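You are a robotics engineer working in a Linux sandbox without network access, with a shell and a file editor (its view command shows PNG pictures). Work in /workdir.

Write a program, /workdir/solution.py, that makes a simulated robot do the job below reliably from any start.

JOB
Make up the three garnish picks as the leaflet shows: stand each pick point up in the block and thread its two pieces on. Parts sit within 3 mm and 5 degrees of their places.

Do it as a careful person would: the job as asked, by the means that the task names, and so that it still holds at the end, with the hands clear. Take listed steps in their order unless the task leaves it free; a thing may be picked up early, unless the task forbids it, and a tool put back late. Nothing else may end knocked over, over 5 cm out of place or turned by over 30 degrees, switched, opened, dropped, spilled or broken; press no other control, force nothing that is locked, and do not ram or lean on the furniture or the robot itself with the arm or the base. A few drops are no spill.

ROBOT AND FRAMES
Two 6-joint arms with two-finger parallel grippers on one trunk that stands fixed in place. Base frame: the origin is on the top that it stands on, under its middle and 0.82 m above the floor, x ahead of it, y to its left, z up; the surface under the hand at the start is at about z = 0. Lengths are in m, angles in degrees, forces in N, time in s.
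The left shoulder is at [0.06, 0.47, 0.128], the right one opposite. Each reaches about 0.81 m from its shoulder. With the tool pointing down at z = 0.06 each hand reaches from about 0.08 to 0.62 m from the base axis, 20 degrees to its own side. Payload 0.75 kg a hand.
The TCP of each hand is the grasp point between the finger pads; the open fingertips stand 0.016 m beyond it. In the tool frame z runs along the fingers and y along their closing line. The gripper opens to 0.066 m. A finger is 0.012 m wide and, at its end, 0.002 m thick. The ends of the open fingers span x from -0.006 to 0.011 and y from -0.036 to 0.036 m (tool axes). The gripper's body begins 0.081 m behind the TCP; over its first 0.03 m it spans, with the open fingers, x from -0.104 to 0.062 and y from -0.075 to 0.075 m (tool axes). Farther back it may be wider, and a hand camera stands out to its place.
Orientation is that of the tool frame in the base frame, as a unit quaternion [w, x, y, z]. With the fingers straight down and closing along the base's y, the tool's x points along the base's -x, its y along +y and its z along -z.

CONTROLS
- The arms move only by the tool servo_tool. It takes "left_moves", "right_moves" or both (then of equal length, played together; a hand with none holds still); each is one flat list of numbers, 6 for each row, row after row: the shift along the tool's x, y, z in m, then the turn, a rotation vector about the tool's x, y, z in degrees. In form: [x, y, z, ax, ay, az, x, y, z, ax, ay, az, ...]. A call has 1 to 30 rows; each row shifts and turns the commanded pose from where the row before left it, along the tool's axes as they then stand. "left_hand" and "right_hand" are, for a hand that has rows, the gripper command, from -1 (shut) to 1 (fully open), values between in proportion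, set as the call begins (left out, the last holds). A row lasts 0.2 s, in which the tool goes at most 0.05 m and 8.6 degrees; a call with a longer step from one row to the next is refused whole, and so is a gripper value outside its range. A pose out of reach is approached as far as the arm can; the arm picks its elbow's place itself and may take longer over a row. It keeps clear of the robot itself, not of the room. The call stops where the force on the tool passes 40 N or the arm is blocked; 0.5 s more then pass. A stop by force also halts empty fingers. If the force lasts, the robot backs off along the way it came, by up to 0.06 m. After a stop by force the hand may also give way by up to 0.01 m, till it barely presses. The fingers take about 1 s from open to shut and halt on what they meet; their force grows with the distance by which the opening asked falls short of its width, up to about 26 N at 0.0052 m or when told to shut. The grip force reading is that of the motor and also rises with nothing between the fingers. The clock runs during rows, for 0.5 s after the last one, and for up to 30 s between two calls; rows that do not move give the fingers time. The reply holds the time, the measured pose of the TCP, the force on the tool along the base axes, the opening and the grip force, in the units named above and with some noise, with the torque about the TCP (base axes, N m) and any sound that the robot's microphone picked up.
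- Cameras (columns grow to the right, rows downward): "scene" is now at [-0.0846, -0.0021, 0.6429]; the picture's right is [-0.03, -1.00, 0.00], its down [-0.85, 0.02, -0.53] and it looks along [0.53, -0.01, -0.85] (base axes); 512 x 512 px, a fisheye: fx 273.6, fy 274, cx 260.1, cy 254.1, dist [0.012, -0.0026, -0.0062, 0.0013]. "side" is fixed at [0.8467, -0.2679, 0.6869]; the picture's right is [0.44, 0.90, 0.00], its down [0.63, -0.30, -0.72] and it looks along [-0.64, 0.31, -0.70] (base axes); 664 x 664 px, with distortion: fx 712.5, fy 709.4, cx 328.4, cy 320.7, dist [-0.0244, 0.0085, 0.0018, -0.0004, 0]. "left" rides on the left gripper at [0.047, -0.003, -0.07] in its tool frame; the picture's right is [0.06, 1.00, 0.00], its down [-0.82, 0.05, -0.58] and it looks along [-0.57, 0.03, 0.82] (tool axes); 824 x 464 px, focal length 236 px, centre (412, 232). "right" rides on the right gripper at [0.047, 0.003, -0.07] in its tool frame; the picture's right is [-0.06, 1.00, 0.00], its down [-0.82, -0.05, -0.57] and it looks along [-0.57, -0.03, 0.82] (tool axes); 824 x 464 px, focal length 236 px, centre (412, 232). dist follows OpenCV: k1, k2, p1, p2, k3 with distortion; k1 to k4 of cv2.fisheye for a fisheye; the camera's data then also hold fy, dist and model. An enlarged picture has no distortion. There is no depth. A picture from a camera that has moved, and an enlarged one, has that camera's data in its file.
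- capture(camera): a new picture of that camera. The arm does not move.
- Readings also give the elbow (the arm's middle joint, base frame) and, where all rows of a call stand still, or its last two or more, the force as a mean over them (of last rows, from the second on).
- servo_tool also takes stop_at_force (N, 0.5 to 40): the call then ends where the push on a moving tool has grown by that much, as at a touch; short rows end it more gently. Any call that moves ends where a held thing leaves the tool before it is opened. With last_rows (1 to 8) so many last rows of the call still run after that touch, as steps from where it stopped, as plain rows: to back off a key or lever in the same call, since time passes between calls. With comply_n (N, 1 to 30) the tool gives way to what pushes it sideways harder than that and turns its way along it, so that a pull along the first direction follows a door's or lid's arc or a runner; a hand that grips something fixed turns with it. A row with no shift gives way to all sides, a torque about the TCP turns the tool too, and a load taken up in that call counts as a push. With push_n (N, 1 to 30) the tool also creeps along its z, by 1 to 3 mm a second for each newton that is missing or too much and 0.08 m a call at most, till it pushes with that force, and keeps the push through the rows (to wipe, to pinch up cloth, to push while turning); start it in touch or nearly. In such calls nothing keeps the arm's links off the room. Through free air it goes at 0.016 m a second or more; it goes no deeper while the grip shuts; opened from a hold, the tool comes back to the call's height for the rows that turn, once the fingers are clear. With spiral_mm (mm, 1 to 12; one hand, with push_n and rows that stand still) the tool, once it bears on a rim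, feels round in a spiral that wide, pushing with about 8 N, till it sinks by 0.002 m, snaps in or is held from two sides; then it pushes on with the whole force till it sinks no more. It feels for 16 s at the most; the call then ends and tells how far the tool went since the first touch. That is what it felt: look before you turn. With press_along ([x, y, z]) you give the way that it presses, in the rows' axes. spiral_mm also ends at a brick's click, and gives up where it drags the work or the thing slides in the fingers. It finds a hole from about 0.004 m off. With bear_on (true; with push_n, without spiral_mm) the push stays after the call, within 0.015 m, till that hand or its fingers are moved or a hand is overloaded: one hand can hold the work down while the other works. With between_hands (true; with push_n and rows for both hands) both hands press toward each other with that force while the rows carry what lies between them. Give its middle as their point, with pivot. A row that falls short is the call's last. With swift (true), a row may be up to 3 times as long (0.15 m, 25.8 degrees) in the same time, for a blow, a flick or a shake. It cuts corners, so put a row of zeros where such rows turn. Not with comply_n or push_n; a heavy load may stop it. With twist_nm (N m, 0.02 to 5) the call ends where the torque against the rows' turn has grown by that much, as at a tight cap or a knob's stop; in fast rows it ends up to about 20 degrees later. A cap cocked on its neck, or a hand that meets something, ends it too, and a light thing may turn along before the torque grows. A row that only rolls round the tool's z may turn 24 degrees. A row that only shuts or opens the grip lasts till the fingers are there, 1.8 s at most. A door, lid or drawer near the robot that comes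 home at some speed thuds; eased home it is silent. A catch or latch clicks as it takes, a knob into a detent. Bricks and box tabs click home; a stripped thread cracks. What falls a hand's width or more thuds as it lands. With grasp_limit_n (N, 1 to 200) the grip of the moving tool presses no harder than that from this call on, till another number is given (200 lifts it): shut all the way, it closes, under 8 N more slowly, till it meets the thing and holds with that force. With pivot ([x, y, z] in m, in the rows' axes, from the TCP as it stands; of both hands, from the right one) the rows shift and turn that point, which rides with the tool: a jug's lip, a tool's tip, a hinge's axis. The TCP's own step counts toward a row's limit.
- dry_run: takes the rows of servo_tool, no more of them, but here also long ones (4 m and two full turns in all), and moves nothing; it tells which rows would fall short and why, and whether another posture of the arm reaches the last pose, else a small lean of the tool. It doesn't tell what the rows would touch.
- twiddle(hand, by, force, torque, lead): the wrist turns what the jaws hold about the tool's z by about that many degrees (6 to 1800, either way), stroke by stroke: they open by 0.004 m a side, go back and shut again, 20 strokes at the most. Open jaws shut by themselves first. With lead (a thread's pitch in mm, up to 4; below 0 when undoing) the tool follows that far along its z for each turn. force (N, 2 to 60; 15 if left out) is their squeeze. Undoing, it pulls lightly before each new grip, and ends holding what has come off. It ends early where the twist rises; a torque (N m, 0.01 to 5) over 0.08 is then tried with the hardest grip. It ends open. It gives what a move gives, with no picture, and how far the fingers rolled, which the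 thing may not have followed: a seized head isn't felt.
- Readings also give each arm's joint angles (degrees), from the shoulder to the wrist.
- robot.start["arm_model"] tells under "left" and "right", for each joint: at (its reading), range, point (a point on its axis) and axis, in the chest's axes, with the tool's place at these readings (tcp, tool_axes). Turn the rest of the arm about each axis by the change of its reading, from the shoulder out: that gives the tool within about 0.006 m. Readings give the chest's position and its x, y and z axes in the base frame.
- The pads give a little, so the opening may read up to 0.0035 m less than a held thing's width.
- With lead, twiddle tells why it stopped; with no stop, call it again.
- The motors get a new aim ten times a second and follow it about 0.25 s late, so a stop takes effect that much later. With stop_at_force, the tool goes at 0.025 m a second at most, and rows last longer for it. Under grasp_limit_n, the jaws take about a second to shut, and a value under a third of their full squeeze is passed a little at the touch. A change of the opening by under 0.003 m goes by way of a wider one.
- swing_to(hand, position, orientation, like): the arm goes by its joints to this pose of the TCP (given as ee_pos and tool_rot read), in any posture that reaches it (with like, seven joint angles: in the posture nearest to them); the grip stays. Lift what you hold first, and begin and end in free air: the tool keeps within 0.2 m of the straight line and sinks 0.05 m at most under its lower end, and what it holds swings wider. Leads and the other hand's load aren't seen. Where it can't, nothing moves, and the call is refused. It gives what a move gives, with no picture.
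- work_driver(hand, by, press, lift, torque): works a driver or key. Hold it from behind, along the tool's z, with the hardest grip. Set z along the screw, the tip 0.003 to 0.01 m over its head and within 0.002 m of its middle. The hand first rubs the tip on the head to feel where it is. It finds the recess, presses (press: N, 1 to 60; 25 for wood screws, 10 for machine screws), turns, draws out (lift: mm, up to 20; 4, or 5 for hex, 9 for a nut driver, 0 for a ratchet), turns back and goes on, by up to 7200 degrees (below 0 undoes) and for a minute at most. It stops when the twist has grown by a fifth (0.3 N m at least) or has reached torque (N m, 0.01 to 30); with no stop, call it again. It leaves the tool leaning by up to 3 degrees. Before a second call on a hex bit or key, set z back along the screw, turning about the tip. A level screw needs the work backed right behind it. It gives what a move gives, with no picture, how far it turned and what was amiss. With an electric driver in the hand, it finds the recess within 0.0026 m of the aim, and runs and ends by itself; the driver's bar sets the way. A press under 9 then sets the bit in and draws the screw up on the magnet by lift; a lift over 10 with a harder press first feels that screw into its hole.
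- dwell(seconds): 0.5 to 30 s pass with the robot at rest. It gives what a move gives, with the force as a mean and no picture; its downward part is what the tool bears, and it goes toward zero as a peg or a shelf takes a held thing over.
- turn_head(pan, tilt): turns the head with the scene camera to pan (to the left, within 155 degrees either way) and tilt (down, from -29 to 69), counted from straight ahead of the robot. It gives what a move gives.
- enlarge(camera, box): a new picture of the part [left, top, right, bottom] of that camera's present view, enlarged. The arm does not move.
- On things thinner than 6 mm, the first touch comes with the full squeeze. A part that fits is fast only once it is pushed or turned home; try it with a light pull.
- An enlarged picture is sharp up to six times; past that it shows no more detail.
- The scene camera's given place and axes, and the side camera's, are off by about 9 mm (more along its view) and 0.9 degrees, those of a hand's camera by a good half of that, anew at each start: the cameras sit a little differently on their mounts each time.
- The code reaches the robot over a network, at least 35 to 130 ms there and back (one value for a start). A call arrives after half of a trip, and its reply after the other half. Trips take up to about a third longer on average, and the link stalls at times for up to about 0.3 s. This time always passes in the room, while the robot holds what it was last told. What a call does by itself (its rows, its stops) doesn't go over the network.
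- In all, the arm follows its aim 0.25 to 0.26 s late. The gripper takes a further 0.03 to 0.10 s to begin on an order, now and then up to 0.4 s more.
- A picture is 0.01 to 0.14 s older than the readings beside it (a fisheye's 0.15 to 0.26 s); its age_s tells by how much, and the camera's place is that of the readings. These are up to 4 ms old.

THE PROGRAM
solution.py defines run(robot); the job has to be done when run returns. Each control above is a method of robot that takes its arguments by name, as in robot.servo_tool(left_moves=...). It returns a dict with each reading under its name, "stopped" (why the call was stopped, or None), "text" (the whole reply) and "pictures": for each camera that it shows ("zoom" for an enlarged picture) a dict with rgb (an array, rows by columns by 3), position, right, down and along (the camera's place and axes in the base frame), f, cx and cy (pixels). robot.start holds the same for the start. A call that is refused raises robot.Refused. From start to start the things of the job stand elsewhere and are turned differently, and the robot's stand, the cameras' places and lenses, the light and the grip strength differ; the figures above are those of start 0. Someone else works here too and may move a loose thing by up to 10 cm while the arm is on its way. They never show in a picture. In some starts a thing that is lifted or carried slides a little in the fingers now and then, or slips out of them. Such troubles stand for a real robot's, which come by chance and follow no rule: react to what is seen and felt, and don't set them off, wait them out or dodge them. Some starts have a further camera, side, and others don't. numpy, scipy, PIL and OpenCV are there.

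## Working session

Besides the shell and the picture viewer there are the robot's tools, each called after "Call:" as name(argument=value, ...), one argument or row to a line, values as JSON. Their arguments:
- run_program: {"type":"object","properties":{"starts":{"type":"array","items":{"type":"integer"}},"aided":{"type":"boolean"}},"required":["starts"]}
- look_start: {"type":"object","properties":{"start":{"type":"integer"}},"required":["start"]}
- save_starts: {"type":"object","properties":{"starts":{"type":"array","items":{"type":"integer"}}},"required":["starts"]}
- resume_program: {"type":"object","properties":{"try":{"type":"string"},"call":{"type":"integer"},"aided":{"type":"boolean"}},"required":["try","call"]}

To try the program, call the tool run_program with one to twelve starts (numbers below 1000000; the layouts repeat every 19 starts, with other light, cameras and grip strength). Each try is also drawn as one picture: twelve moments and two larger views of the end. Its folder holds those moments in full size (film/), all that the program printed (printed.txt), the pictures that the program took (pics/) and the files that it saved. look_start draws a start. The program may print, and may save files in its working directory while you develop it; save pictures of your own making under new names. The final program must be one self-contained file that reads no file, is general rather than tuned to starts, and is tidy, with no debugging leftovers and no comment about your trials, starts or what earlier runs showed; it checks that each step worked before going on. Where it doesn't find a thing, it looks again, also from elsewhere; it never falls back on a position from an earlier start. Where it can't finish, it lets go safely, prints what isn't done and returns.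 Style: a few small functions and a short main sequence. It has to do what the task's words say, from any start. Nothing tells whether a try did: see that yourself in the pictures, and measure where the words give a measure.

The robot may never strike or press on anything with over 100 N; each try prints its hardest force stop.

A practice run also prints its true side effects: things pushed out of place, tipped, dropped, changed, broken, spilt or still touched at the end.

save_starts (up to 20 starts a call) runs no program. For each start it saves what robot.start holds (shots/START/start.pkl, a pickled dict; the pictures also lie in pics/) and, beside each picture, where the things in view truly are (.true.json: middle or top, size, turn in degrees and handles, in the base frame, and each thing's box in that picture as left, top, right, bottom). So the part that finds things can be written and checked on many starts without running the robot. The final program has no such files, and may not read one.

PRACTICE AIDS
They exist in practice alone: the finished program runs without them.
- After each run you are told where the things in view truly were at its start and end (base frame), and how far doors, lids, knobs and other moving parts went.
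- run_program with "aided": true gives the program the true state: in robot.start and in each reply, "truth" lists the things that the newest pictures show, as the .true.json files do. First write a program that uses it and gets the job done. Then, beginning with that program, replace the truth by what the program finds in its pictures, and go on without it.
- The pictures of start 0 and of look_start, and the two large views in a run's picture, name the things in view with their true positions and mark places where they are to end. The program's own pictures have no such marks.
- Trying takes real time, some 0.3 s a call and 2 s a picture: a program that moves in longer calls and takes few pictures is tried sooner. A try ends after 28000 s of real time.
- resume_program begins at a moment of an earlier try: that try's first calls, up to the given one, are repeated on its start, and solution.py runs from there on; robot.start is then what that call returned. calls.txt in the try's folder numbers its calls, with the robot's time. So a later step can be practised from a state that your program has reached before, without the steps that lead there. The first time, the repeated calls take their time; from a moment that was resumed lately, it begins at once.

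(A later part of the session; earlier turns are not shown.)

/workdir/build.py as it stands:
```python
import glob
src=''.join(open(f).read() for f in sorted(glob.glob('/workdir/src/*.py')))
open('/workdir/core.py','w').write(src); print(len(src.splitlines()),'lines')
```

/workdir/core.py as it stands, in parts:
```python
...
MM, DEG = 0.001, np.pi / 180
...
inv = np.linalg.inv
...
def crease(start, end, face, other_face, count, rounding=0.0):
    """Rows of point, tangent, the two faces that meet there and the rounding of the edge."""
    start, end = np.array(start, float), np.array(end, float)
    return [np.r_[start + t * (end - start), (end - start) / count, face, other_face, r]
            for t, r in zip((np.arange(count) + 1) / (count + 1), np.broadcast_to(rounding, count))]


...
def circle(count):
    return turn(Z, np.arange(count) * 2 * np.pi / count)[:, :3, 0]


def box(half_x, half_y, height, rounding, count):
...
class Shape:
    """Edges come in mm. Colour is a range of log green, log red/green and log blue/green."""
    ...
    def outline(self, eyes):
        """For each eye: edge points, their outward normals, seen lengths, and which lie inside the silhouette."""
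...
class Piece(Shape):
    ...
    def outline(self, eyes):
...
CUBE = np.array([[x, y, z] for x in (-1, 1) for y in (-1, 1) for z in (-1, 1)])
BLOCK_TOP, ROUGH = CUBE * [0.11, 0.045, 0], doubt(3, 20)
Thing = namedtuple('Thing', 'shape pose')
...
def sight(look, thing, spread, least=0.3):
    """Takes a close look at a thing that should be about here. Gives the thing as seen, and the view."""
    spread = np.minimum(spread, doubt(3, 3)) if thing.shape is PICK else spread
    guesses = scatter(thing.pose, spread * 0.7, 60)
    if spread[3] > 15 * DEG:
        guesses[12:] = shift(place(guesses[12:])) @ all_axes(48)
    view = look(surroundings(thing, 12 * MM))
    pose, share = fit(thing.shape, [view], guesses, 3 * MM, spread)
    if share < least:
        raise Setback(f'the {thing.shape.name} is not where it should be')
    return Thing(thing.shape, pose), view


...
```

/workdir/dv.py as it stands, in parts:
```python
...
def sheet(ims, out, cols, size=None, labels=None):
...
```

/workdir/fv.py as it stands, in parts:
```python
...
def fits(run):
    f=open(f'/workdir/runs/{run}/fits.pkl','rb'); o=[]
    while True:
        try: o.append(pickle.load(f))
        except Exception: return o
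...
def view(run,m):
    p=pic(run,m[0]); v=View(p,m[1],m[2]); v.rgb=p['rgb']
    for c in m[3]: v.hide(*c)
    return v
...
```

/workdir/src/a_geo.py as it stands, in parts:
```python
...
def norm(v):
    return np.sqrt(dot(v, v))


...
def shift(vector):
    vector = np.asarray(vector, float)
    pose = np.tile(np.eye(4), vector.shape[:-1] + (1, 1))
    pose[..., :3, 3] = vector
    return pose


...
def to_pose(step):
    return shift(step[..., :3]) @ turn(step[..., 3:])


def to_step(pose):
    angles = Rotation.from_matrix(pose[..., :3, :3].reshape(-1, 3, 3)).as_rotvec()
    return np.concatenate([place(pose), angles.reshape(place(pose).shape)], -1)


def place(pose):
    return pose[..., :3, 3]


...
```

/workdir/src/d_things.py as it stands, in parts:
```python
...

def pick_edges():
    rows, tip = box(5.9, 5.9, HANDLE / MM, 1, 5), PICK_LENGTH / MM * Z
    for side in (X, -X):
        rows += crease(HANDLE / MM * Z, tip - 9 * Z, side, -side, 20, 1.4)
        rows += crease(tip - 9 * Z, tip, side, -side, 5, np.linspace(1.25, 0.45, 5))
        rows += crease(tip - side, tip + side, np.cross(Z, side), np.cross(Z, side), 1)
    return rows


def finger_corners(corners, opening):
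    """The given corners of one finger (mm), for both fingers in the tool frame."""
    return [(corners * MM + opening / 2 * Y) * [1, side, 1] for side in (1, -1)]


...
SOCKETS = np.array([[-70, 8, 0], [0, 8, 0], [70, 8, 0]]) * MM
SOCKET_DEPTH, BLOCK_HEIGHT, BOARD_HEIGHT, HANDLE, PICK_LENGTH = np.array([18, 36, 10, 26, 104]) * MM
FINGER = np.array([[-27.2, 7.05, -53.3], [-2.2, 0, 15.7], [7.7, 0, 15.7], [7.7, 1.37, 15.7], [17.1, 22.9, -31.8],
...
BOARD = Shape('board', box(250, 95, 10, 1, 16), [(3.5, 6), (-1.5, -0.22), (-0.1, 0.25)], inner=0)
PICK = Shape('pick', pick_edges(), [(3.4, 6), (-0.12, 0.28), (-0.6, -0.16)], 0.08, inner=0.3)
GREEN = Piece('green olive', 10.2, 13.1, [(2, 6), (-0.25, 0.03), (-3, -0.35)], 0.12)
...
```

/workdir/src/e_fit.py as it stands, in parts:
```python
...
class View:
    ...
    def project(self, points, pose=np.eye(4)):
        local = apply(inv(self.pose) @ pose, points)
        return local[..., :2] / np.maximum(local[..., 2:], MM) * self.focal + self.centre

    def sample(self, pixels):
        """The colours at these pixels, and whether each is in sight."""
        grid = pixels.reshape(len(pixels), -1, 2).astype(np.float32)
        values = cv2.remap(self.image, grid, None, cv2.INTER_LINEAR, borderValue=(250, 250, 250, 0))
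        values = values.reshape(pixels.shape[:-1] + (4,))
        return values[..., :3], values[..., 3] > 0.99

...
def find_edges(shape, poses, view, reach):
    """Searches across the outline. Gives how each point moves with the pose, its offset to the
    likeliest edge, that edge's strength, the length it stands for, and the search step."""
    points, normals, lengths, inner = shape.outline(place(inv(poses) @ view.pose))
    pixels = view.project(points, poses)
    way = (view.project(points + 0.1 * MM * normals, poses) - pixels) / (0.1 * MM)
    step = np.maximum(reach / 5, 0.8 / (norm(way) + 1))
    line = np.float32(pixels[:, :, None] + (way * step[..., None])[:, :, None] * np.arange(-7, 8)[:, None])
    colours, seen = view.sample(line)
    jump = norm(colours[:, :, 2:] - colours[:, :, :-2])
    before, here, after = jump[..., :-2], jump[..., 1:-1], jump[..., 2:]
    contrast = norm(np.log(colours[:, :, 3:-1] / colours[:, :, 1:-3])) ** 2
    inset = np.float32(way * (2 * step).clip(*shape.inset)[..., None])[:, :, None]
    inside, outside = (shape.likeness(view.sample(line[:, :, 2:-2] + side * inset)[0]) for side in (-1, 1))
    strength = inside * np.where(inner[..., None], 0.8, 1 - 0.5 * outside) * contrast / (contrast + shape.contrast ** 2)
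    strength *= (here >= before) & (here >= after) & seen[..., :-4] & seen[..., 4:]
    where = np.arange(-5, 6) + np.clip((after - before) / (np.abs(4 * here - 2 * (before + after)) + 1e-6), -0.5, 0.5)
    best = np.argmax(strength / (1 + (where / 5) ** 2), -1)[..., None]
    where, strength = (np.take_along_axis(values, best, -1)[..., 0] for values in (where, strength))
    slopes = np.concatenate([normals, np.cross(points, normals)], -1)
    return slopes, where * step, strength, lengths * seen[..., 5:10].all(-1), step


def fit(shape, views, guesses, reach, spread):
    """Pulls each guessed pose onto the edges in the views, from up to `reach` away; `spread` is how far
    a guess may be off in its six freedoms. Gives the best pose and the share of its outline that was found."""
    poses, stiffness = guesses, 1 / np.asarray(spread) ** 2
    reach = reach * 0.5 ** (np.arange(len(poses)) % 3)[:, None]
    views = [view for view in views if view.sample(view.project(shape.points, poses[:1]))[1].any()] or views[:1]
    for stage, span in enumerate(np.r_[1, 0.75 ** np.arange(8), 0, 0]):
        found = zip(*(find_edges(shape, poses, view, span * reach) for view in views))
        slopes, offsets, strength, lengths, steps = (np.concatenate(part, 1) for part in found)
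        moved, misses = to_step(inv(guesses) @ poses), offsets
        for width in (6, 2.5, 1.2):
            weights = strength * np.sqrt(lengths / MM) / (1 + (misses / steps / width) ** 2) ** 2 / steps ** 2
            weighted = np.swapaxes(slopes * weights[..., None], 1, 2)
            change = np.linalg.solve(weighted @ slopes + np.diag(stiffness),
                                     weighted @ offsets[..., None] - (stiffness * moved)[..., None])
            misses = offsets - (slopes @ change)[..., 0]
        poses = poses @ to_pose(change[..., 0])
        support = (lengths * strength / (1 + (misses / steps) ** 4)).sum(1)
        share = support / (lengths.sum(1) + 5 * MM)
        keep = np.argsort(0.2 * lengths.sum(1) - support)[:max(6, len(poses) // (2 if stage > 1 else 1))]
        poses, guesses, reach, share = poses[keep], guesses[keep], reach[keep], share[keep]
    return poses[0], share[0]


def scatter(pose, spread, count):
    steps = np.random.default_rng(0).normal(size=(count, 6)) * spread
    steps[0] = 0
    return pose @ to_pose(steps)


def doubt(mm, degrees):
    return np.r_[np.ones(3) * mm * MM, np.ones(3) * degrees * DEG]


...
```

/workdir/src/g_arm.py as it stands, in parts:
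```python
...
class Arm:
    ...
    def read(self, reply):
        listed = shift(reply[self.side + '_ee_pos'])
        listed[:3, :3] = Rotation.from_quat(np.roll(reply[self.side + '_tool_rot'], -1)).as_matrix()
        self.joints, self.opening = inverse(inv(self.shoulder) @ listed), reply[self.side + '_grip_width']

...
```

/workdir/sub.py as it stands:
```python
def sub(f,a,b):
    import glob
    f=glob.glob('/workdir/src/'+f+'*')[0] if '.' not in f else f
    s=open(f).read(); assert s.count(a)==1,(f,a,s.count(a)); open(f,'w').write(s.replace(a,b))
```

```bash
cd /workdir && sed -n '/CHECKPOINT/,$p' runs/018_start3/log.txt | grep -v "glide\|settle" | cut -c1-120 | sed 's/  */ /g' | head -130; head -c 600 runs/018_start3/calls.txt; ls runs/018_start3/my/*.png | wc -l; ls -l --time-style=+%M:%S runs/018_start3/my/*.png | awk '{n=$7; sub(/.*\//,"",n); sub(/.png/,"",n); print n,$6}' | sort -n | sed -n '40,110p' | tr '\n' ';'
```

```text
[88 170] CHECKPOINT [0, 0, 0]
[95 170] NEXT 0 left pick 0.19 [0.24 0.17 0.02] -30
[98 186] fit#42 sight<fetch pick 0.59 [ 2.73 0.26 -0.31 0.11 0.6 1.26]
[106 203] fit#43 sight<in_hand pick 0.69 [-0.3 -0.25 0.86 0.01 -0.1 -0.13]
[109 212] fit#44 sight<in_hand pick 0.67 [-0.83 0.49 -0.14 -0.16 -0.32 -1.32]
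[110 212] fit#45 find<mount block 0.92 [ 0.03 -1.8 0.86 -0.35 -0.02 -0.15]
[114 225] STOPPED servo_tool stopped in row 2 (left hand): it sank and bears again, or is held from two sides; the comma
[114 225] SETBACK the left arm was stopped: stopped in row 2 (left hand): it sank and bears again, or is held from two s
[116 227] fit#46 sight<mount pick 0.56 [ 0.48 -0.3 2.18 -0.61 -0.19 1.34]
[120 243] CHECKPOINT [1, 0, 0]
[127 243] NEXT 1 left pick 0.12 [0.24 0.21 0.02] -40
[130 255] fit#50 sight<fetch pick 0.58 [ 1.55 -0.28 -0.08 0.12 -0.57 1.39]
[139 274] fit#51 sight<in_hand pick 0.79 [ 0.77 -0.7 -0.57 -0.41 -0. -0.99]
[142 282] fit#52 sight<in_hand pick 0.66 [ 2.34 1.03 -0.74 0.45 -8.35 -0.72]
[143 282] fit#53 find<mount block 0.92 [ 0.2 -0.49 -0.07 -0.15 -0.02 -0.13]
[149 301] STOPPED servo_tool stopped in row 2 (left hand): it sank and bears again, or is held from two sides; the comma
[149 301] SETBACK the left arm was stopped: stopped in row 2 (left hand): it sank and bears again, or is held from two s
[151 303] fit#54 sight<mount pick 0.58 [-0.24 0.69 -0.99 -3.71 -0.32 2.35]
[155 316] CHECKPOINT [1, 1, 0]
[162 316] NEXT 2 left pick 0.13 [0.24 0.25 0.02] -40
[165 327] fit#58 sight<fetch pick 0.66 [ 1.65 0.3 0.1 0.53 -1.36 2.37]
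[172 342] fit#59 sight<in_hand pick 0.83 [ 1.28 -0.85 -1.07 -0.63 -0.12 -1.18]
[175 350] fit#60 sight<in_hand pick 0.74 [0.11 1.15 0.07 0.31 2.54 1.31]
[176 350] fit#61 find<mount block 0.87 [ 0.35 -0.37 0. -0.21 -0.04 -0.16]
[181 369] STOPPED servo_tool stopped in row 2 (left hand): it sank and bears again, or is held from two sides; the comma
[181 369] SETBACK the left arm was stopped: stopped in row 2 (left hand): it sank and bears again, or is held from two s
[183 371] fit#62 sight<mount pick 0.56 [ 0.57 -0.94 1.1 -1.53 -0.23 -0.86]
[187 385] CHECKPOINT [1, 1, 1]
[194 385] NEXT 0 left green olive 0.00 [ 0.21 -0.06 0.02] 20
[198 400] fit#66 sight<fetch green olive 0.64 [-0.47 -1.22 -0.31 0.37 0.31 5.06]
[205 416] fit#67 sight<in_hand green olive 0.65 [ 0.27 -1.37 1.07 -0.27 0.19 3.92]
[207 420] fit#68 sight<in_hand green olive 0.70 [-0.1 0.63 -0.07 0.18 -0.29 6.36]
[208 420] fit#69 find<mount block 0.55 [ 0.02 -0.55 0.47 -0.31 0.06 -0.11]
[209 420] fit#70 sight<mount pick 0.33 [ 0.23 0.14 0.07 0.32 0.4 -0.61]
[215 432] fit#71 sight<in_hand green olive 0.60 [ 0.3 -0.21 -0. -0.03 0.01 -1.22]
[218 440] fit#72 sight<mount green olive 0.62 [ 0.11 0.72 2.14 0.34 -0.4 2.17]
[221 451] CHECKPOINT [2, 1, 1]
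[228 451] NEXT 1 right cherry 0.08 [ 0.31 -0.09 0.02] 10
[231 464] fit#76 sight<fetch cherry 0.70 [ 0.14 0.56 -1.1 0.33 0.37 -0. ]
[242 487] fit#77 sight<in_hand cherry 0.65 [-0.16 -0.4 -0.93 -0.54 0.29 -0. ]
[244 491] fit#78 sight<in_hand cherry 0.64 [ 0.19 -0.14 -0.19 -0.29 -0.25 4.53]
[245 491] fit#79 find<mount block 0.76 [ 0.13 -0.18 -0.86 -0.14 -0.16 -0.01]
[246 491] fit#80 sight<mount pick 0.39 [0.61 0.11 0.2 0.15 0.36 0.21]
[254 506] fit#81 sight<in_hand cherry 0.59 [ 0.54 0.01 -0.09 -0.78 -0.47 1.44]
[257 514] fit#82 sight<mount cherry 0.57 [-0.04 -0.3 2.66 0.9 0.57 0.57]
[261 528] CHECKPOINT [2, 2, 1]
[268 528] NEXT 2 left onion 0.10 [ 0.15 -0.1 0.01] 10
[272 542] fit#86 sight<fetch onion 0.63 [-0.6 -0.98 0.61 -0.77 0.51 -0.01]
[286 570] fit#87 sight<in_hand onion 0.30 [ 0.16 -0.87 1.21 -1.41 0.08 2.57]
[286 570] SETBACK the onion is not where it should be
[304 598] fit#91 sight<seek onion 0.66 [ 2.87 1.15 -2.92 0.22 -0.32 0. ]
[304 598] NEXT 2 left onion 0.11 [0.28 0.2 0.02] 10
[307 610] fit#92 sight<fetch onion 0.70 [-0.32 -1.03 -0.01 0.66 0.79 5.17]
[316 629] fit#93 sight<in_hand onion 0.39 [-0.18 -0.4 0.39 0.45 0.22 -8.48]
[318 633] fit#94 sight<in_hand onion 0.59 [ 0.24 0.15 -0.39 -0.27 0.02 6.36]
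[319 633] fit#95 find<mount block 0.64 [ 0.3 0.33 -0.62 -0.33 -0.19 -0.05]
[320 633] fit#96 sight<mount pick 0.42 [ 0.67 -0.39 0.3 0.82 0.97 -0.51]
[326 645] fit#97 sight<in_hand onion 0.54 [ 0.66 0.32 -0.21 0.15 0.22 0.7 ]
[329 653] fit#98 sight<mount onion 0.54 [ 1.68 -1.01 3.36 0.84 0.93 1.95]
[332 664] CHECKPOINT [2, 2, 2]
[339 664] NEXT 0 left black olive 0.00 [ 0.14 -0.14 0.01] 20
[343 679] fit#102 sight<fetch black olive 0.61 [-0.64 -1.57 -0.03 0.34 1.38 -3.72]
[354 702] fit#103 sight<in_hand black olive 0.64 [ 0.26 -0.65 0.93 -0.41 0.31 -6.24]
[356 707] fit#104 sight<in_hand black olive 0.58 [ 0.83 -0.43 -0.68 -0.42 -0.14 1.12]
[357 707] fit#105 find<mount block 0.52 [ 0.37 -0.24 -0.01 -0.2 0.12 -0.11]
[358 707] fit#106 sight<mount pick 0.23 [-0.02 0.33 -0.25 0.44 -0.02 0.32]
[358 707] SETBACK the pick is not where it should be
[376 736] fit#110 sight<seek black olive 0.35 [ -1.69 -1.66 -0.96 -3.99 1.17 -84.45]
[376 736] SETBACK the black olive is not where it should be
[377 736] fit#111 sight<seek black olive 0.13 [ -4.05 1.08 -5.29 1.64 52.82 -10. ]
[377 736] SETBACK the black olive is not where it should be
[378 736] fit#112 sight<seek black olive 0.16 [ 3.17 2.18 -0.45 -24.4 58.1 41.91]
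[378 736] SETBACK the black olive is not where it should be
[379 736] fit#113 sight<seek black olive 0.15 [ 5.41 4.12 -5.22 103.68 21.9 -122.15]
[379 736] SETBACK the black olive is not where it should be
[380 736] fit#114 sight<seek black olive 0.14 [ 1.8 -3.03 2.89 58.74 74.78 -58.92]
[380 736] SETBACK the black olive is not where it should be
[381 736] fit#115 sight<seek black olive 0.07 [ 4.85 -1.91 3.59 -73.89 64.56 75.89]
[381 736] SETBACK the black olive is not where it should be
[382 736] fit#116 sight<seek black olive 0.10 [ -0.98 8.83 0.78 40.2 72.97 -47.53]
[382 736] SETBACK the black olive is not where it should be
[383 736] fit#117 sight<seek black olive 0.01 [ -1.86 0.94 -0.63 -17.19 73.16 29.21]
[383 736] SETBACK the black olive is not where it should be
[384 736] fit#118 sight<seek black olive 0.11 [ 2. 4.27 -0.14 -8.27 46.85 23.91]
[384 736] SETBACK the black olive is not where it should be
[385 736] fit#119 sight<seek black olive 0.11 [ 2.27 -6.46 -2.14 -57.32 56.09 62.84]
[385 736] SETBACK the black olive is not where it should be
[386 736] fit#120 sight<seek black olive 0.12 [ 2.49 -8.38 0.3 -111.45 39.81 104.03]
[386 736] SETBACK the black olive is not where it should be
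[387 736] fit#121 sight<seek black olive 0.13 [ -1.99 -5.36 1.9 67.86 67.22 -69.21]
[387 736] SETBACK the black olive is not where it should be
[388 736] fit#122 sight<seek black olive 0.16 [ 2. -6.27 1.71 25.78 58.63 -38.2 ]
[388 736] SETBACK the black olive is not where it should be
[389 736] fit#123 sight<seek black olive 0.14 [-2.76 3.95 1.41 9.33 36.61 -0.23]
[389 736] SETBACK the black olive is not where it should be
[390 736] fit#124 sight<seek black olive 0.20 [ -1.88 7. -1.35 39.01 96.43 -32.87]
[390 736] SETBACK the black olive is not where it should be
[391 736] fit#125 sight<seek black olive 0.14 [ 0.69 -3.75 2.15 50.25 67.79 -60.1 ]
[391 736] SETBACK the black olive is not where it should be
[392 736] fit#126 sight<seek black olive 0.14 [ 2.58 3.28 -0.29 -47.28 43.95 77.43]
[392 736] SETBACK the black olive is not where it should be
[395 748] fit#127 sight<seek black olive 0.18 [ -8.48 -6.69 -2.94 -13.93 88.48 28.81]
[395 748] SETBACK the black olive is not where it should be
[396 748] fit#128 sight<seek black olive 0.11 [ 4.54 -0.71 -5.87 82.91 -10.78 -139.57]
[396 748] SETBACK the black olive is not where it should be
[397 748] fit#129 sight<seek black olive 0.06 [ 4.56 -2.18 0.96 -90.16 21.26 134.35]
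[397 748] SETBACK the black olive is not where it should be
[398 748] fit#130 sight<seek black olive 0.28 [ 5.14 2.53 -0.52 -139.92 12.82 100.32]
[398 748] SETBACK the black olive is not where it should be
[399 748] fit#131 sight<seek black olive 0.10 [-2.84 -1.41 -2.68 10.45 67.75 -1.4 ]
[399 748] SETBACK the black olive is not where it should be
[400 748] fit#132 sight<seek black olive 0.10 [ 0.32 -2.98 6.97 -13.13 -10.85 0.34]
[400 748] SETBACK the black olive is not where it should be
[401 748] fit#133 sight<seek black olive 0.14 [ -1.7 -4.33 7.53 32.93 3.28 -102.35]
[401 748] SETBACK the black olive is not where it should be
[402 748] fit#134 sight<seek black olive 0.13 [ 2.26 -4.47 6.06 -28.76 10.66 0.45]
[402 748] SETBACK the black olive is not where it should be
[403 748] fit#135 sight<seek black olive 0.10 [ 4.46 -4.42 2.07 -131.28 19.94 105.26]
[403 748] SETBACK the black olive is not where it should be
[404 748] fit#136 sight<seek black olive 0.09 [ -0.88 4.84 -2.56 64.62 55.32 -79.52]
[404 748] SETBACK the black olive is not where it should be
[405 748] fit#137 sight<seek black olive 0.08 [ 7.42 3.01 -1.74 114.5 39.81 -97.4 ]
[405 748] SETBACK the black olive is not where it should be
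[410 764] fit#138 sight<seek black olive 0.18 [ -5.05 -2.47 5.68 -5.01 -49.42 10.19]
[410 764] SETBACK the black olive is not where it should be
[411 764] fit#139 sight<seek black olive 0.27 [-1.06 -4.65 3.77 23.51 -4.76 23.89]
[411 764] SETBACK the black olive is not where it should be
[412 764] fit#140 sight<seek black olive 0.14 [ -4.14 -3.63 6.48 17.46 15.21 -96.65]
[412 764] SETBACK the black olive is not where it should be
[413 764] fit#141 sight<seek black olive 0.16 [ 3.32 3.75 -1.12 6.18 92.13 -4.8 ]
1 0.8 s swing_to
2 1.6 s swing_to
3 6.5 s servo_tool
4 11.7 s servo_tool
5 13.0 s turn_head
6 14.5 s dwell
7 14.6 s capture
8 14.7 s enlarge
9 14.8 s enlarge
10 14.9 s enlarge
11 15.0 s enlarge
12 15.2 s enlarge
13 15.2 s enlarge
14 16.7 s capture
15 16.9 s enlarge
16 17.0 s enlarge
17 17.1 s enlarge
18 17.2 s enlarge
19 17.3 s enlarge
20 17.4 s enlarge
21 20.1 s enlarge
22 22.2 s enlarge
23 22.4 s enlarge
24 22.6 s enlarge
25 22.9 s enlarge
26 23.1 s enlarge
27 23.4 s enlarge
28 23.7 s enlarge
29 23.9 s enlarge
30 24.2 s enlarge
31 30.5 s servo_tool
32 30.6 s enlarge
33 36.9 s servo_tool
34 3226
61 37:36;62 37:37;63 37:41;66 37:54;69 38:03;71 38:08;73 38:14;76 38:24;78 38:31;80 38:36;82 38:42;84 38:48;88 39:01;89 39:03;90 39:04;91 39:06;92 39:08;93 39:09;94 39:11;95 39:14;98 39:34;106 39:55;109 40:09;110 40:10;116 40:34;121 40:51;122 40:52;123 40:54;124 40:56;125 40:57;126 40:59;127 41:02;130 41:17;139 41:37;142 41:51;143 41:52;151 42:26;156 42:41;157 42:42;158 42:44;159 42:45;160 42:47;161 42:48;162 42:51;165 43:02;172 43:20;175 43:33;176 43:34;183 44:09;188 44:25;189 44:26;190 44:27;191 44:29;192 44:30;193 44:32;194 44:35;198 44:52;205 45:10;207 45:19;208 45:21;209 45:22;215 45:40;218 45:51;222 46:05;223 46:06;224 46:08;225 46:09;226 46:11;227 46:12;228 46:15;231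 46:28;
```

```bash
cd /workdir && python fv.py -f -s550 018_start0 44 45 018_start3 52 54 69 70 72 87 93 105 106 110
```

```text
(no output)
```

View /workdir/v/m.png

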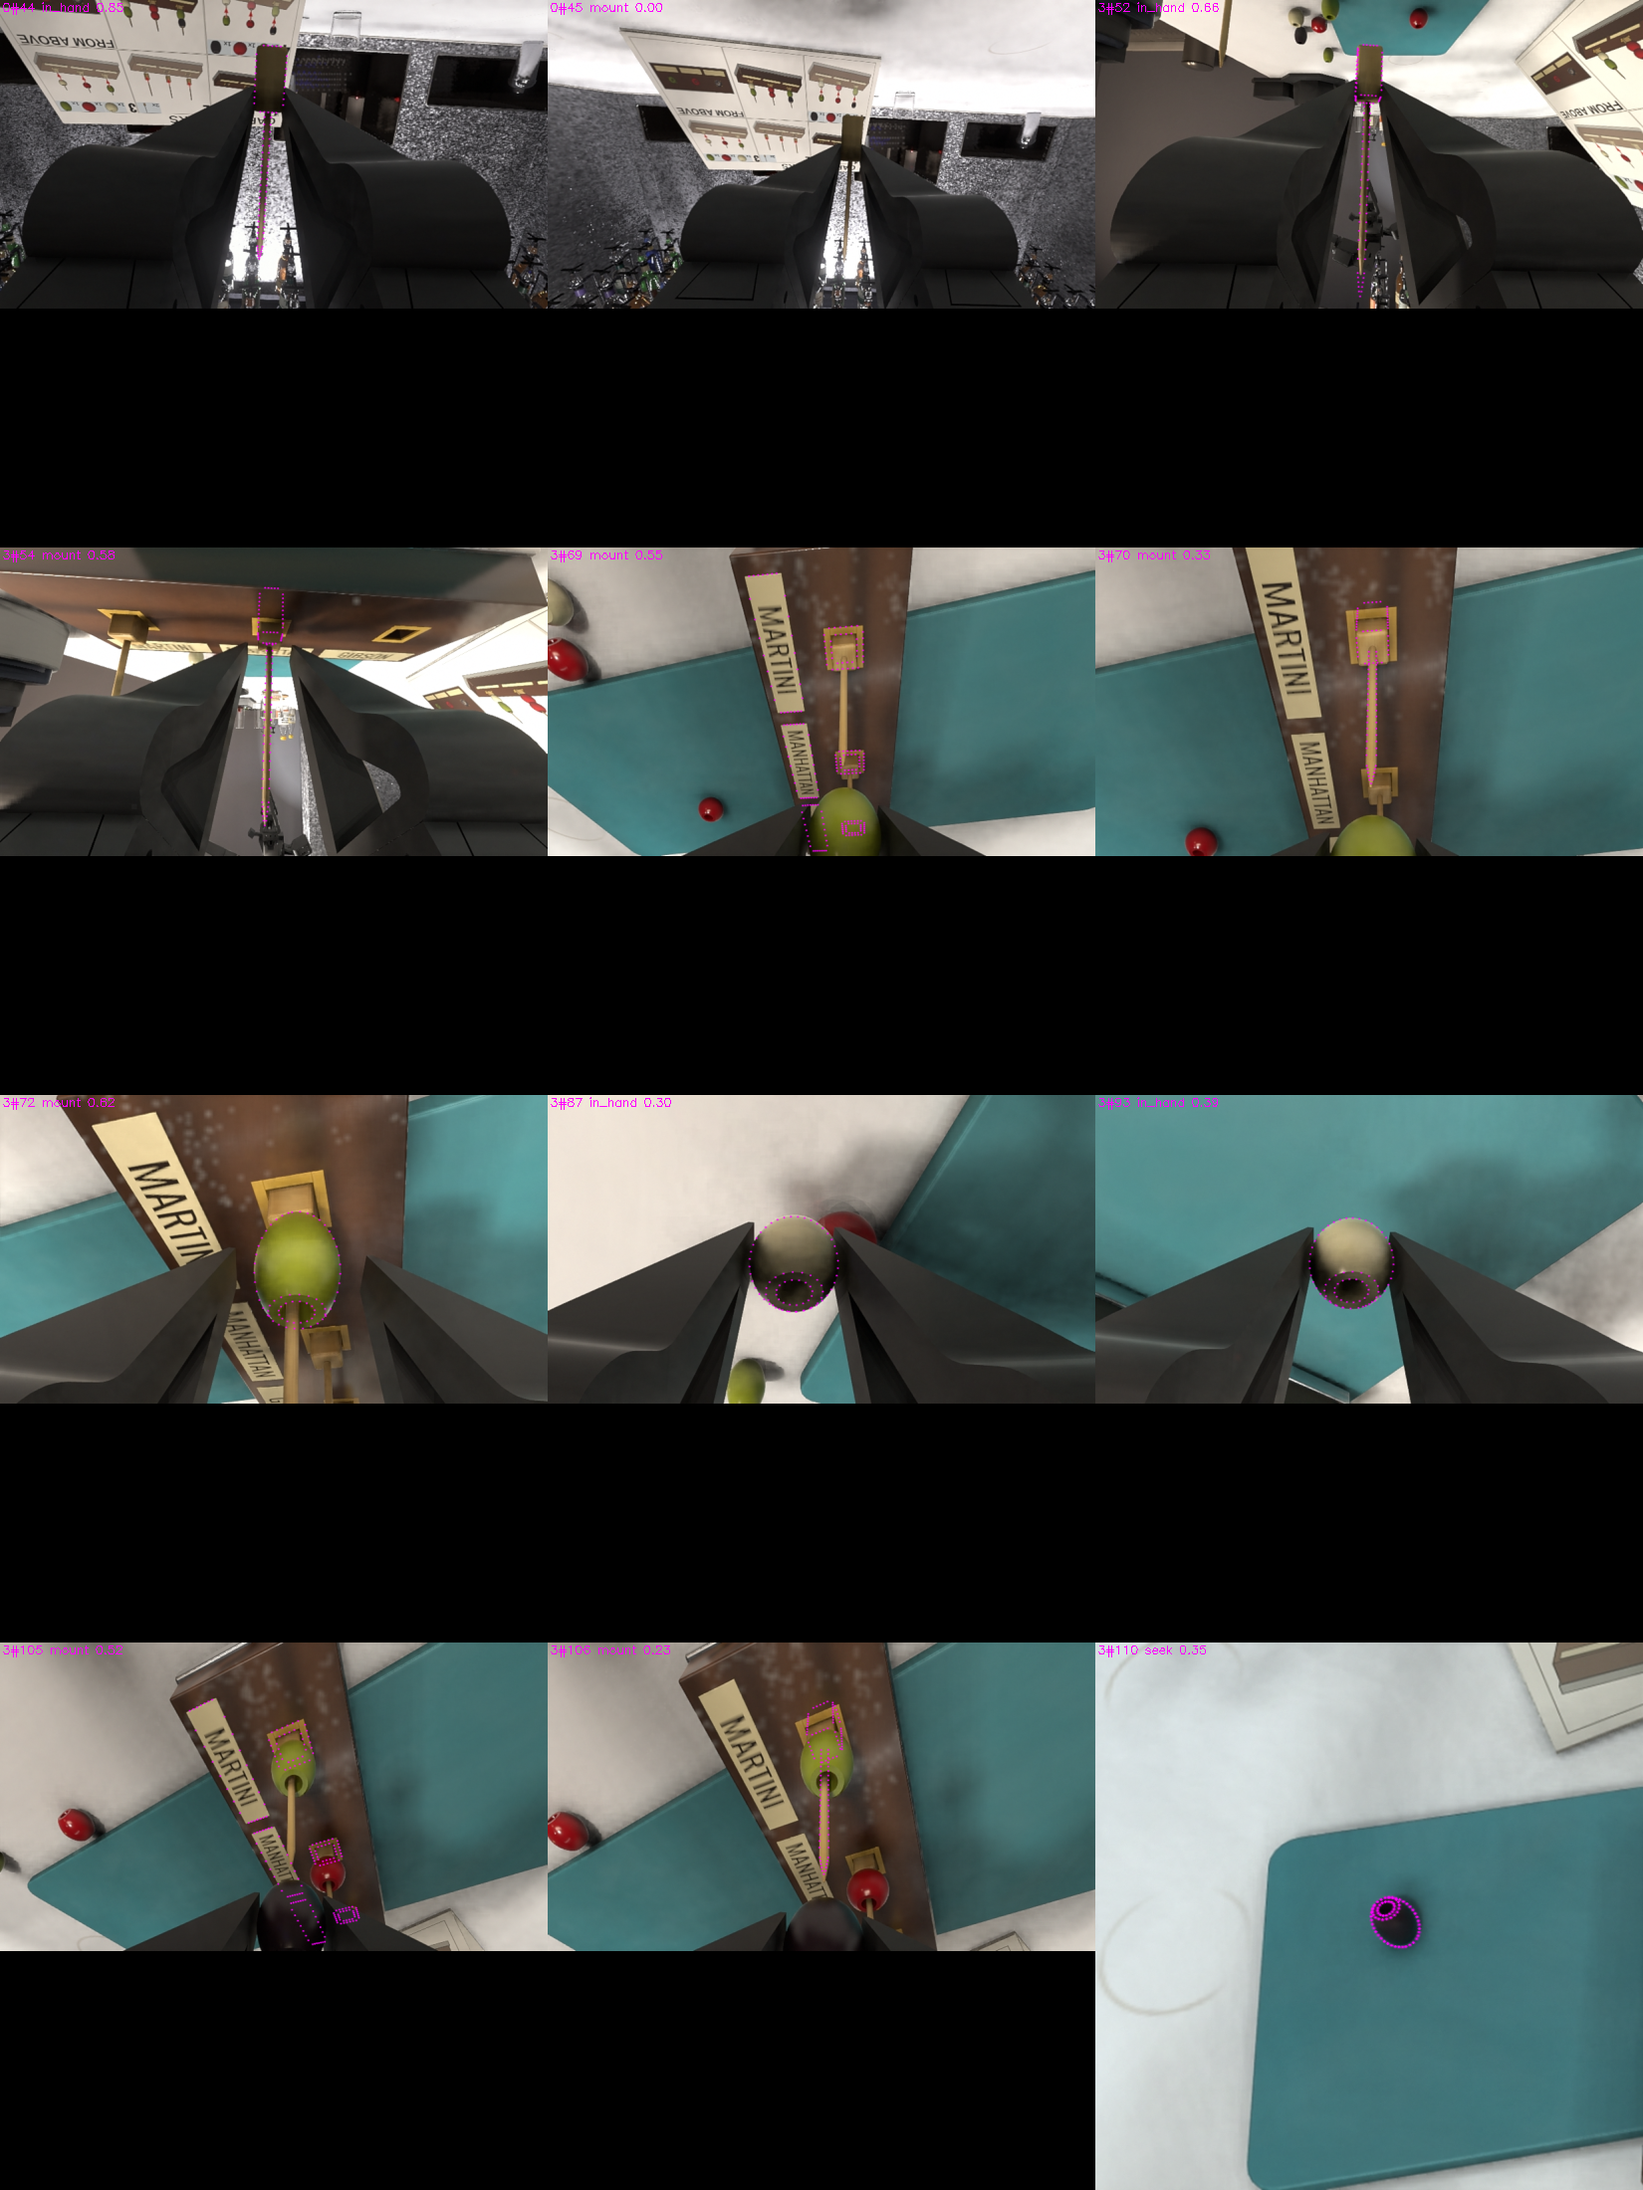

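```bash
cd /workdir && python - <<'E'
from sub import sub
s=open('src/e_fit.py').read()
i=s.index('def fit('); j=s.index('def scatter')
s=s[:i]+'''def fit(shape, views, guesses, reach, spread):
    """Pulls each guessed pose onto the edges in the views, from up to `reach` away; `spread` is how far the
    first guess may be off in its six freedoms. Gives the best pose and the share of its outline that was found."""
    poses, home, stiffness = guesses, inv(guesses[0]), np.diag(spread ** -2 + doubt(20, 15) ** -2)
    reach = reach * 0.5 ** (np.arange(len(poses)) % 3)[:, None]
    views = [view for view in views if view.sample(view.project(shape.points, poses[:1]))[1].any()] or views[:1]
    for stage, span in enumerate(np.r_[1, 0.75 ** np.arange(8), 0, 0]):
        found = zip(*(find_edges(shape, poses, view, span * reach) for view in views))
        slopes, offsets, strength, lengths, steps = (np.concatenate(part, 1) for part in found)
        pull, misses = to_step(home @ poses) / spread ** 2, offsets
        trust = strength * np.sqrt(lengths / MM) / (steps ** 2 + (0.4 * MM) ** 2)
        for width in (6, 2.5, 1.2):
            weighted = np.swapaxes(slopes * (trust / (1 + (misses / steps / width) ** 2) ** 2)[..., None], 1, 2)
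            change = np.linalg.solve(weighted @ slopes + stiffness, weighted @ offsets[..., None] - pull[..., None])
            misses = offsets - (slopes @ change)[..., 0]
        poses = poses @ to_pose(change[..., 0])
        support = (lengths * strength / (1 + (misses / steps) ** 4)).sum(1)
        share = support / (0.8 * lengths.sum(1) + 0.2 * lengths.sum(1).max() + 5 * MM)
        score = share - 0.02 * np.log1p(norm(to_step(home @ poses) / spread) ** 2)
        keep = np.argsort(-score)[:max(6, len(poses) // (2 if stage > 1 else 1))]
        poses, reach, share = poses[keep], reach[keep], share[keep]
    return poses[0], share[0]


'''+s[j:]
open('src/e_fit.py','w').write(s)
sub('e_','step = np.maximum(reach / 5, 0.8 / (norm(way) + 1))','step = np.maximum(reach / 5, np.maximum(0.8 / (norm(way) + 1), 0.15 * MM))')
sub('e_','''    strength = inside * np.where(inner[..., None], 0.8, 1 - 0.5 * outside) * contrast / (contrast + shape.contrast ** 2)
    strength *= ''','''    strength = (0.25 + 0.75 * inside) * np.where(inner[..., None], 0.8, 1 - 0.5 * outside)
    strength *= contrast / (contrast + shape.contrast ** 2)
    strength *= ''')
s=open('src/d_things.py').read()
i=s.index('def pick_edges'); j=s.index('def finger_corners')
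s=s[:i]+'''def shaft_edges(start):
    rows, tip = [], PICK_LENGTH / MM * Z
    for side in (X, -X):
        rows += crease(start * Z, tip - 9 * Z, side, -side, 20, 1.4)
        rows += 2 * crease(tip - 9 * Z, tip, side, -side, 5, np.linspace(1.25, 0.45, 5))
        rows += 2 * crease(tip - side, tip + side, np.cross(Z, side), np.cross(Z, side), 1)
    return rows


'''+s[j:]
s=s.replace('np.array([18, 36,','np.array([16, 36,')
s=s.replace("PICK = Shape('pick', pick_edges(), [(3.4, 6), (-0.12, 0.28), (-0.6, -0.16)], 0.08, inner=0.3)","""BAMBOO = [(3.4, 6), (-0.12, 0.28), (-0.6, -0.16)]
PICK = Shape('pick', box(5.9, 5.9, HANDLE / MM, 1, 5) + shaft_edges(HANDLE / MM), BAMBOO, 0.08, inner=0.3)
POINT = Shape("pick's point", shaft_edges(62), BAMBOO, 0.08)""")
open('src/d_things.py','w').write(s)
sub('h_','doubt(3, 20)','doubt(3, 200)')
sub('h_','''    spread = np.minimum(spread, doubt(3, 3)) if thing.shape is PICK else spread
    guesses = scatter(thing.pose, spread * 0.7, 60)
    if spread[3] > 15 * DEG:''','''    spread = np.minimum(spread, doubt(3, 2)) if thing.shape is PICK else spread
    guesses = scatter(thing.pose, np.minimum(1.5 * spread, doubt(2, 8)), 60)
    if spread[3] > np.pi:''')
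E
python build.py; python - <<'E'
import cv2,numpy as np
from fv import *
ims=[]
for run,ids in (('018_start3',(43,44,52,60,70,80,96,106)),('018_start0',(42,44,53,54))):
    F=fits(run)
    for i in ids:
        v=view(run,F[i][2][0]); T=F[i][3][0] if i==52 else F[i][-1][0]; u=v.project(np.array([[0,0,.1]]),T)[0]; k=4
        im=cv2.warpAffine(v.rgb,np.array([[k,0,135-k*u[0]],[0,k,160-k*u[1]]]),(270,320),flags=cv2.INTER_CUBIC)
        sh=POINT if i>65 else PICK; g=F[i][3][0]@shift(2*MM*Z*(i>65)); sp=doubt(.3,1) if i>65 else doubt(1.5,2)
        T,q=fit(sh,[v],scatter(g,1.5*sp,60),3*MM,sp); print(i,'%.2f'%q,to_step(inv(g)@T)/doubt(1,1))
        p,n,l,_=sh.outline(place(inv(T)@v.pose)[None])
        for w in (v.project(p[0],T)[l[0]>0]-u)*k+[135,160]: cv2.circle(im,(int(w[0]),int(w[1])),1,(255,0,255),-1)
        ims.append(im)
sheet(ims,'v/m.png',6)
E
```

```text
1031 lines
43 0.70 [-0.16 -0.23  0.82  0.02  0.04  0.02]
44 0.64 [ 0.02  0.67 -0.35  0.03 -0.26 -0.34]
52 0.65 [-0.11  0.95 -0.38  0.01  0.75 -0.17]
60 0.73 [0.35 1.05 0.07 0.24 0.8  0.19]
70 0.36 [-0.   -0.01 -0.    0.2  -0.05 -0.  ]
80 0.47 [ 0.03 -0.03  0.01  0.2   0.39 -0.  ]
96 0.54 [ 0.   -0.09  0.02  0.65  0.49 -0.  ]
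106 0.32 [-0.02 -0.01 -0.01  0.09 -0.28 -0.  ]
42 0.53 [ 0.97  0.08  1.11 -0.01  0.72  0.13]
44 0.84 [-0.   -0.48  0.75 -0.15  0.21 -0.34]
53 0.81 [ 0.71 -0.64  0.07 -0.45  0.34  0.03]
54 0.78 [ 0.03 -0.55  0.56 -0.06  0.24 -0.13]
```

View /workdir/v/m.png

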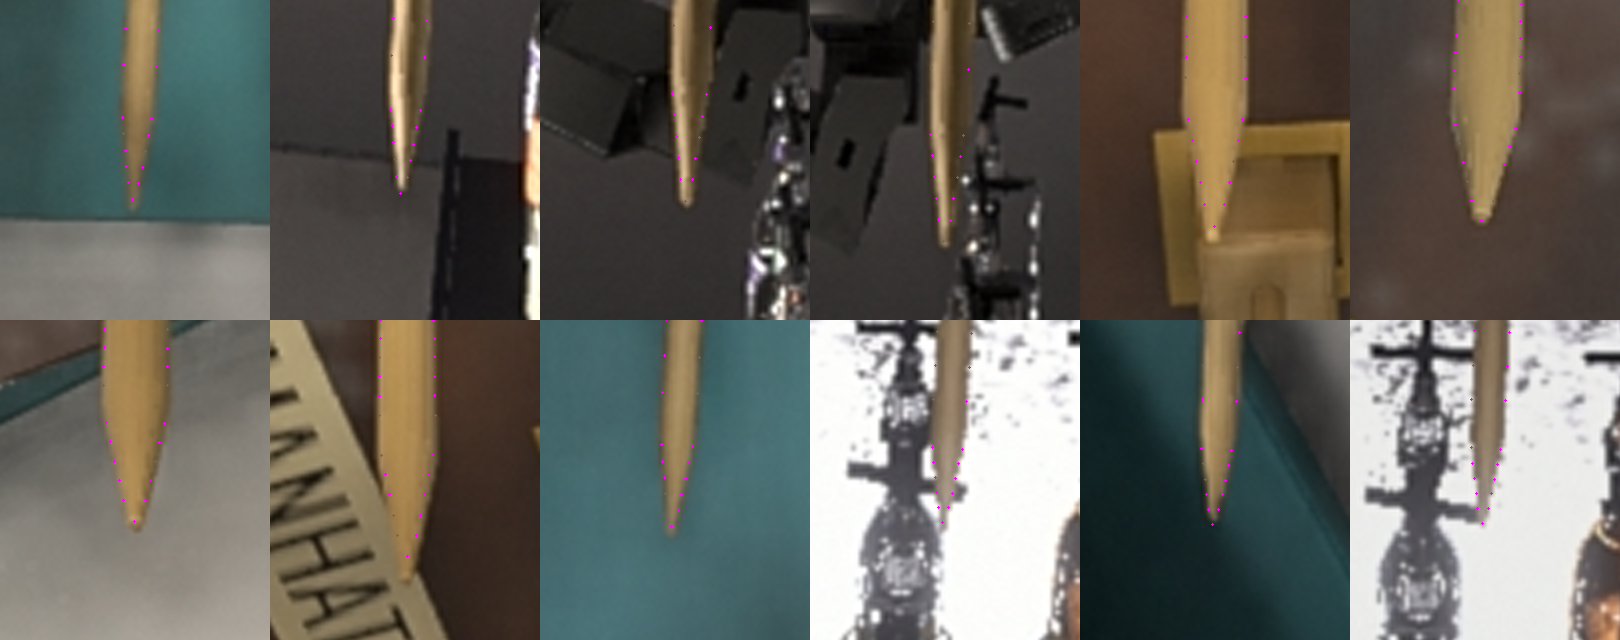

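```bash
cd /workdir && ls && wc -l src/*.py
```

```text
__pycache__
an1.py
an2.py
an3.py
bench1.py
build.py
core.py
dev.py
dimfit.py
dv.py
fitk.py
fv.py
geo1.py
geo2.py
geo3.py
hdr.py
kin.py
mont.py
offl.py
pics
pv.py
runs
shots
solution.py
src
start0
sub.py
t1.py
t10.py
t11.py
t12.py
t2.py
t3.py
t4.py
t5.py
t6.py
t7.py
t8.py
t9.py
v
   73 src/a_geo.py
   26 src/b_kin.py
   84 src/c_shape.py
   51 src/d_things.py
  106 src/e_fit.py
   33 src/f_spot.py
  157 src/g_arm.py
  165 src/h_table.py
  142 src/i_plan.py
  194 src/j_skill.py
 1031 total
```

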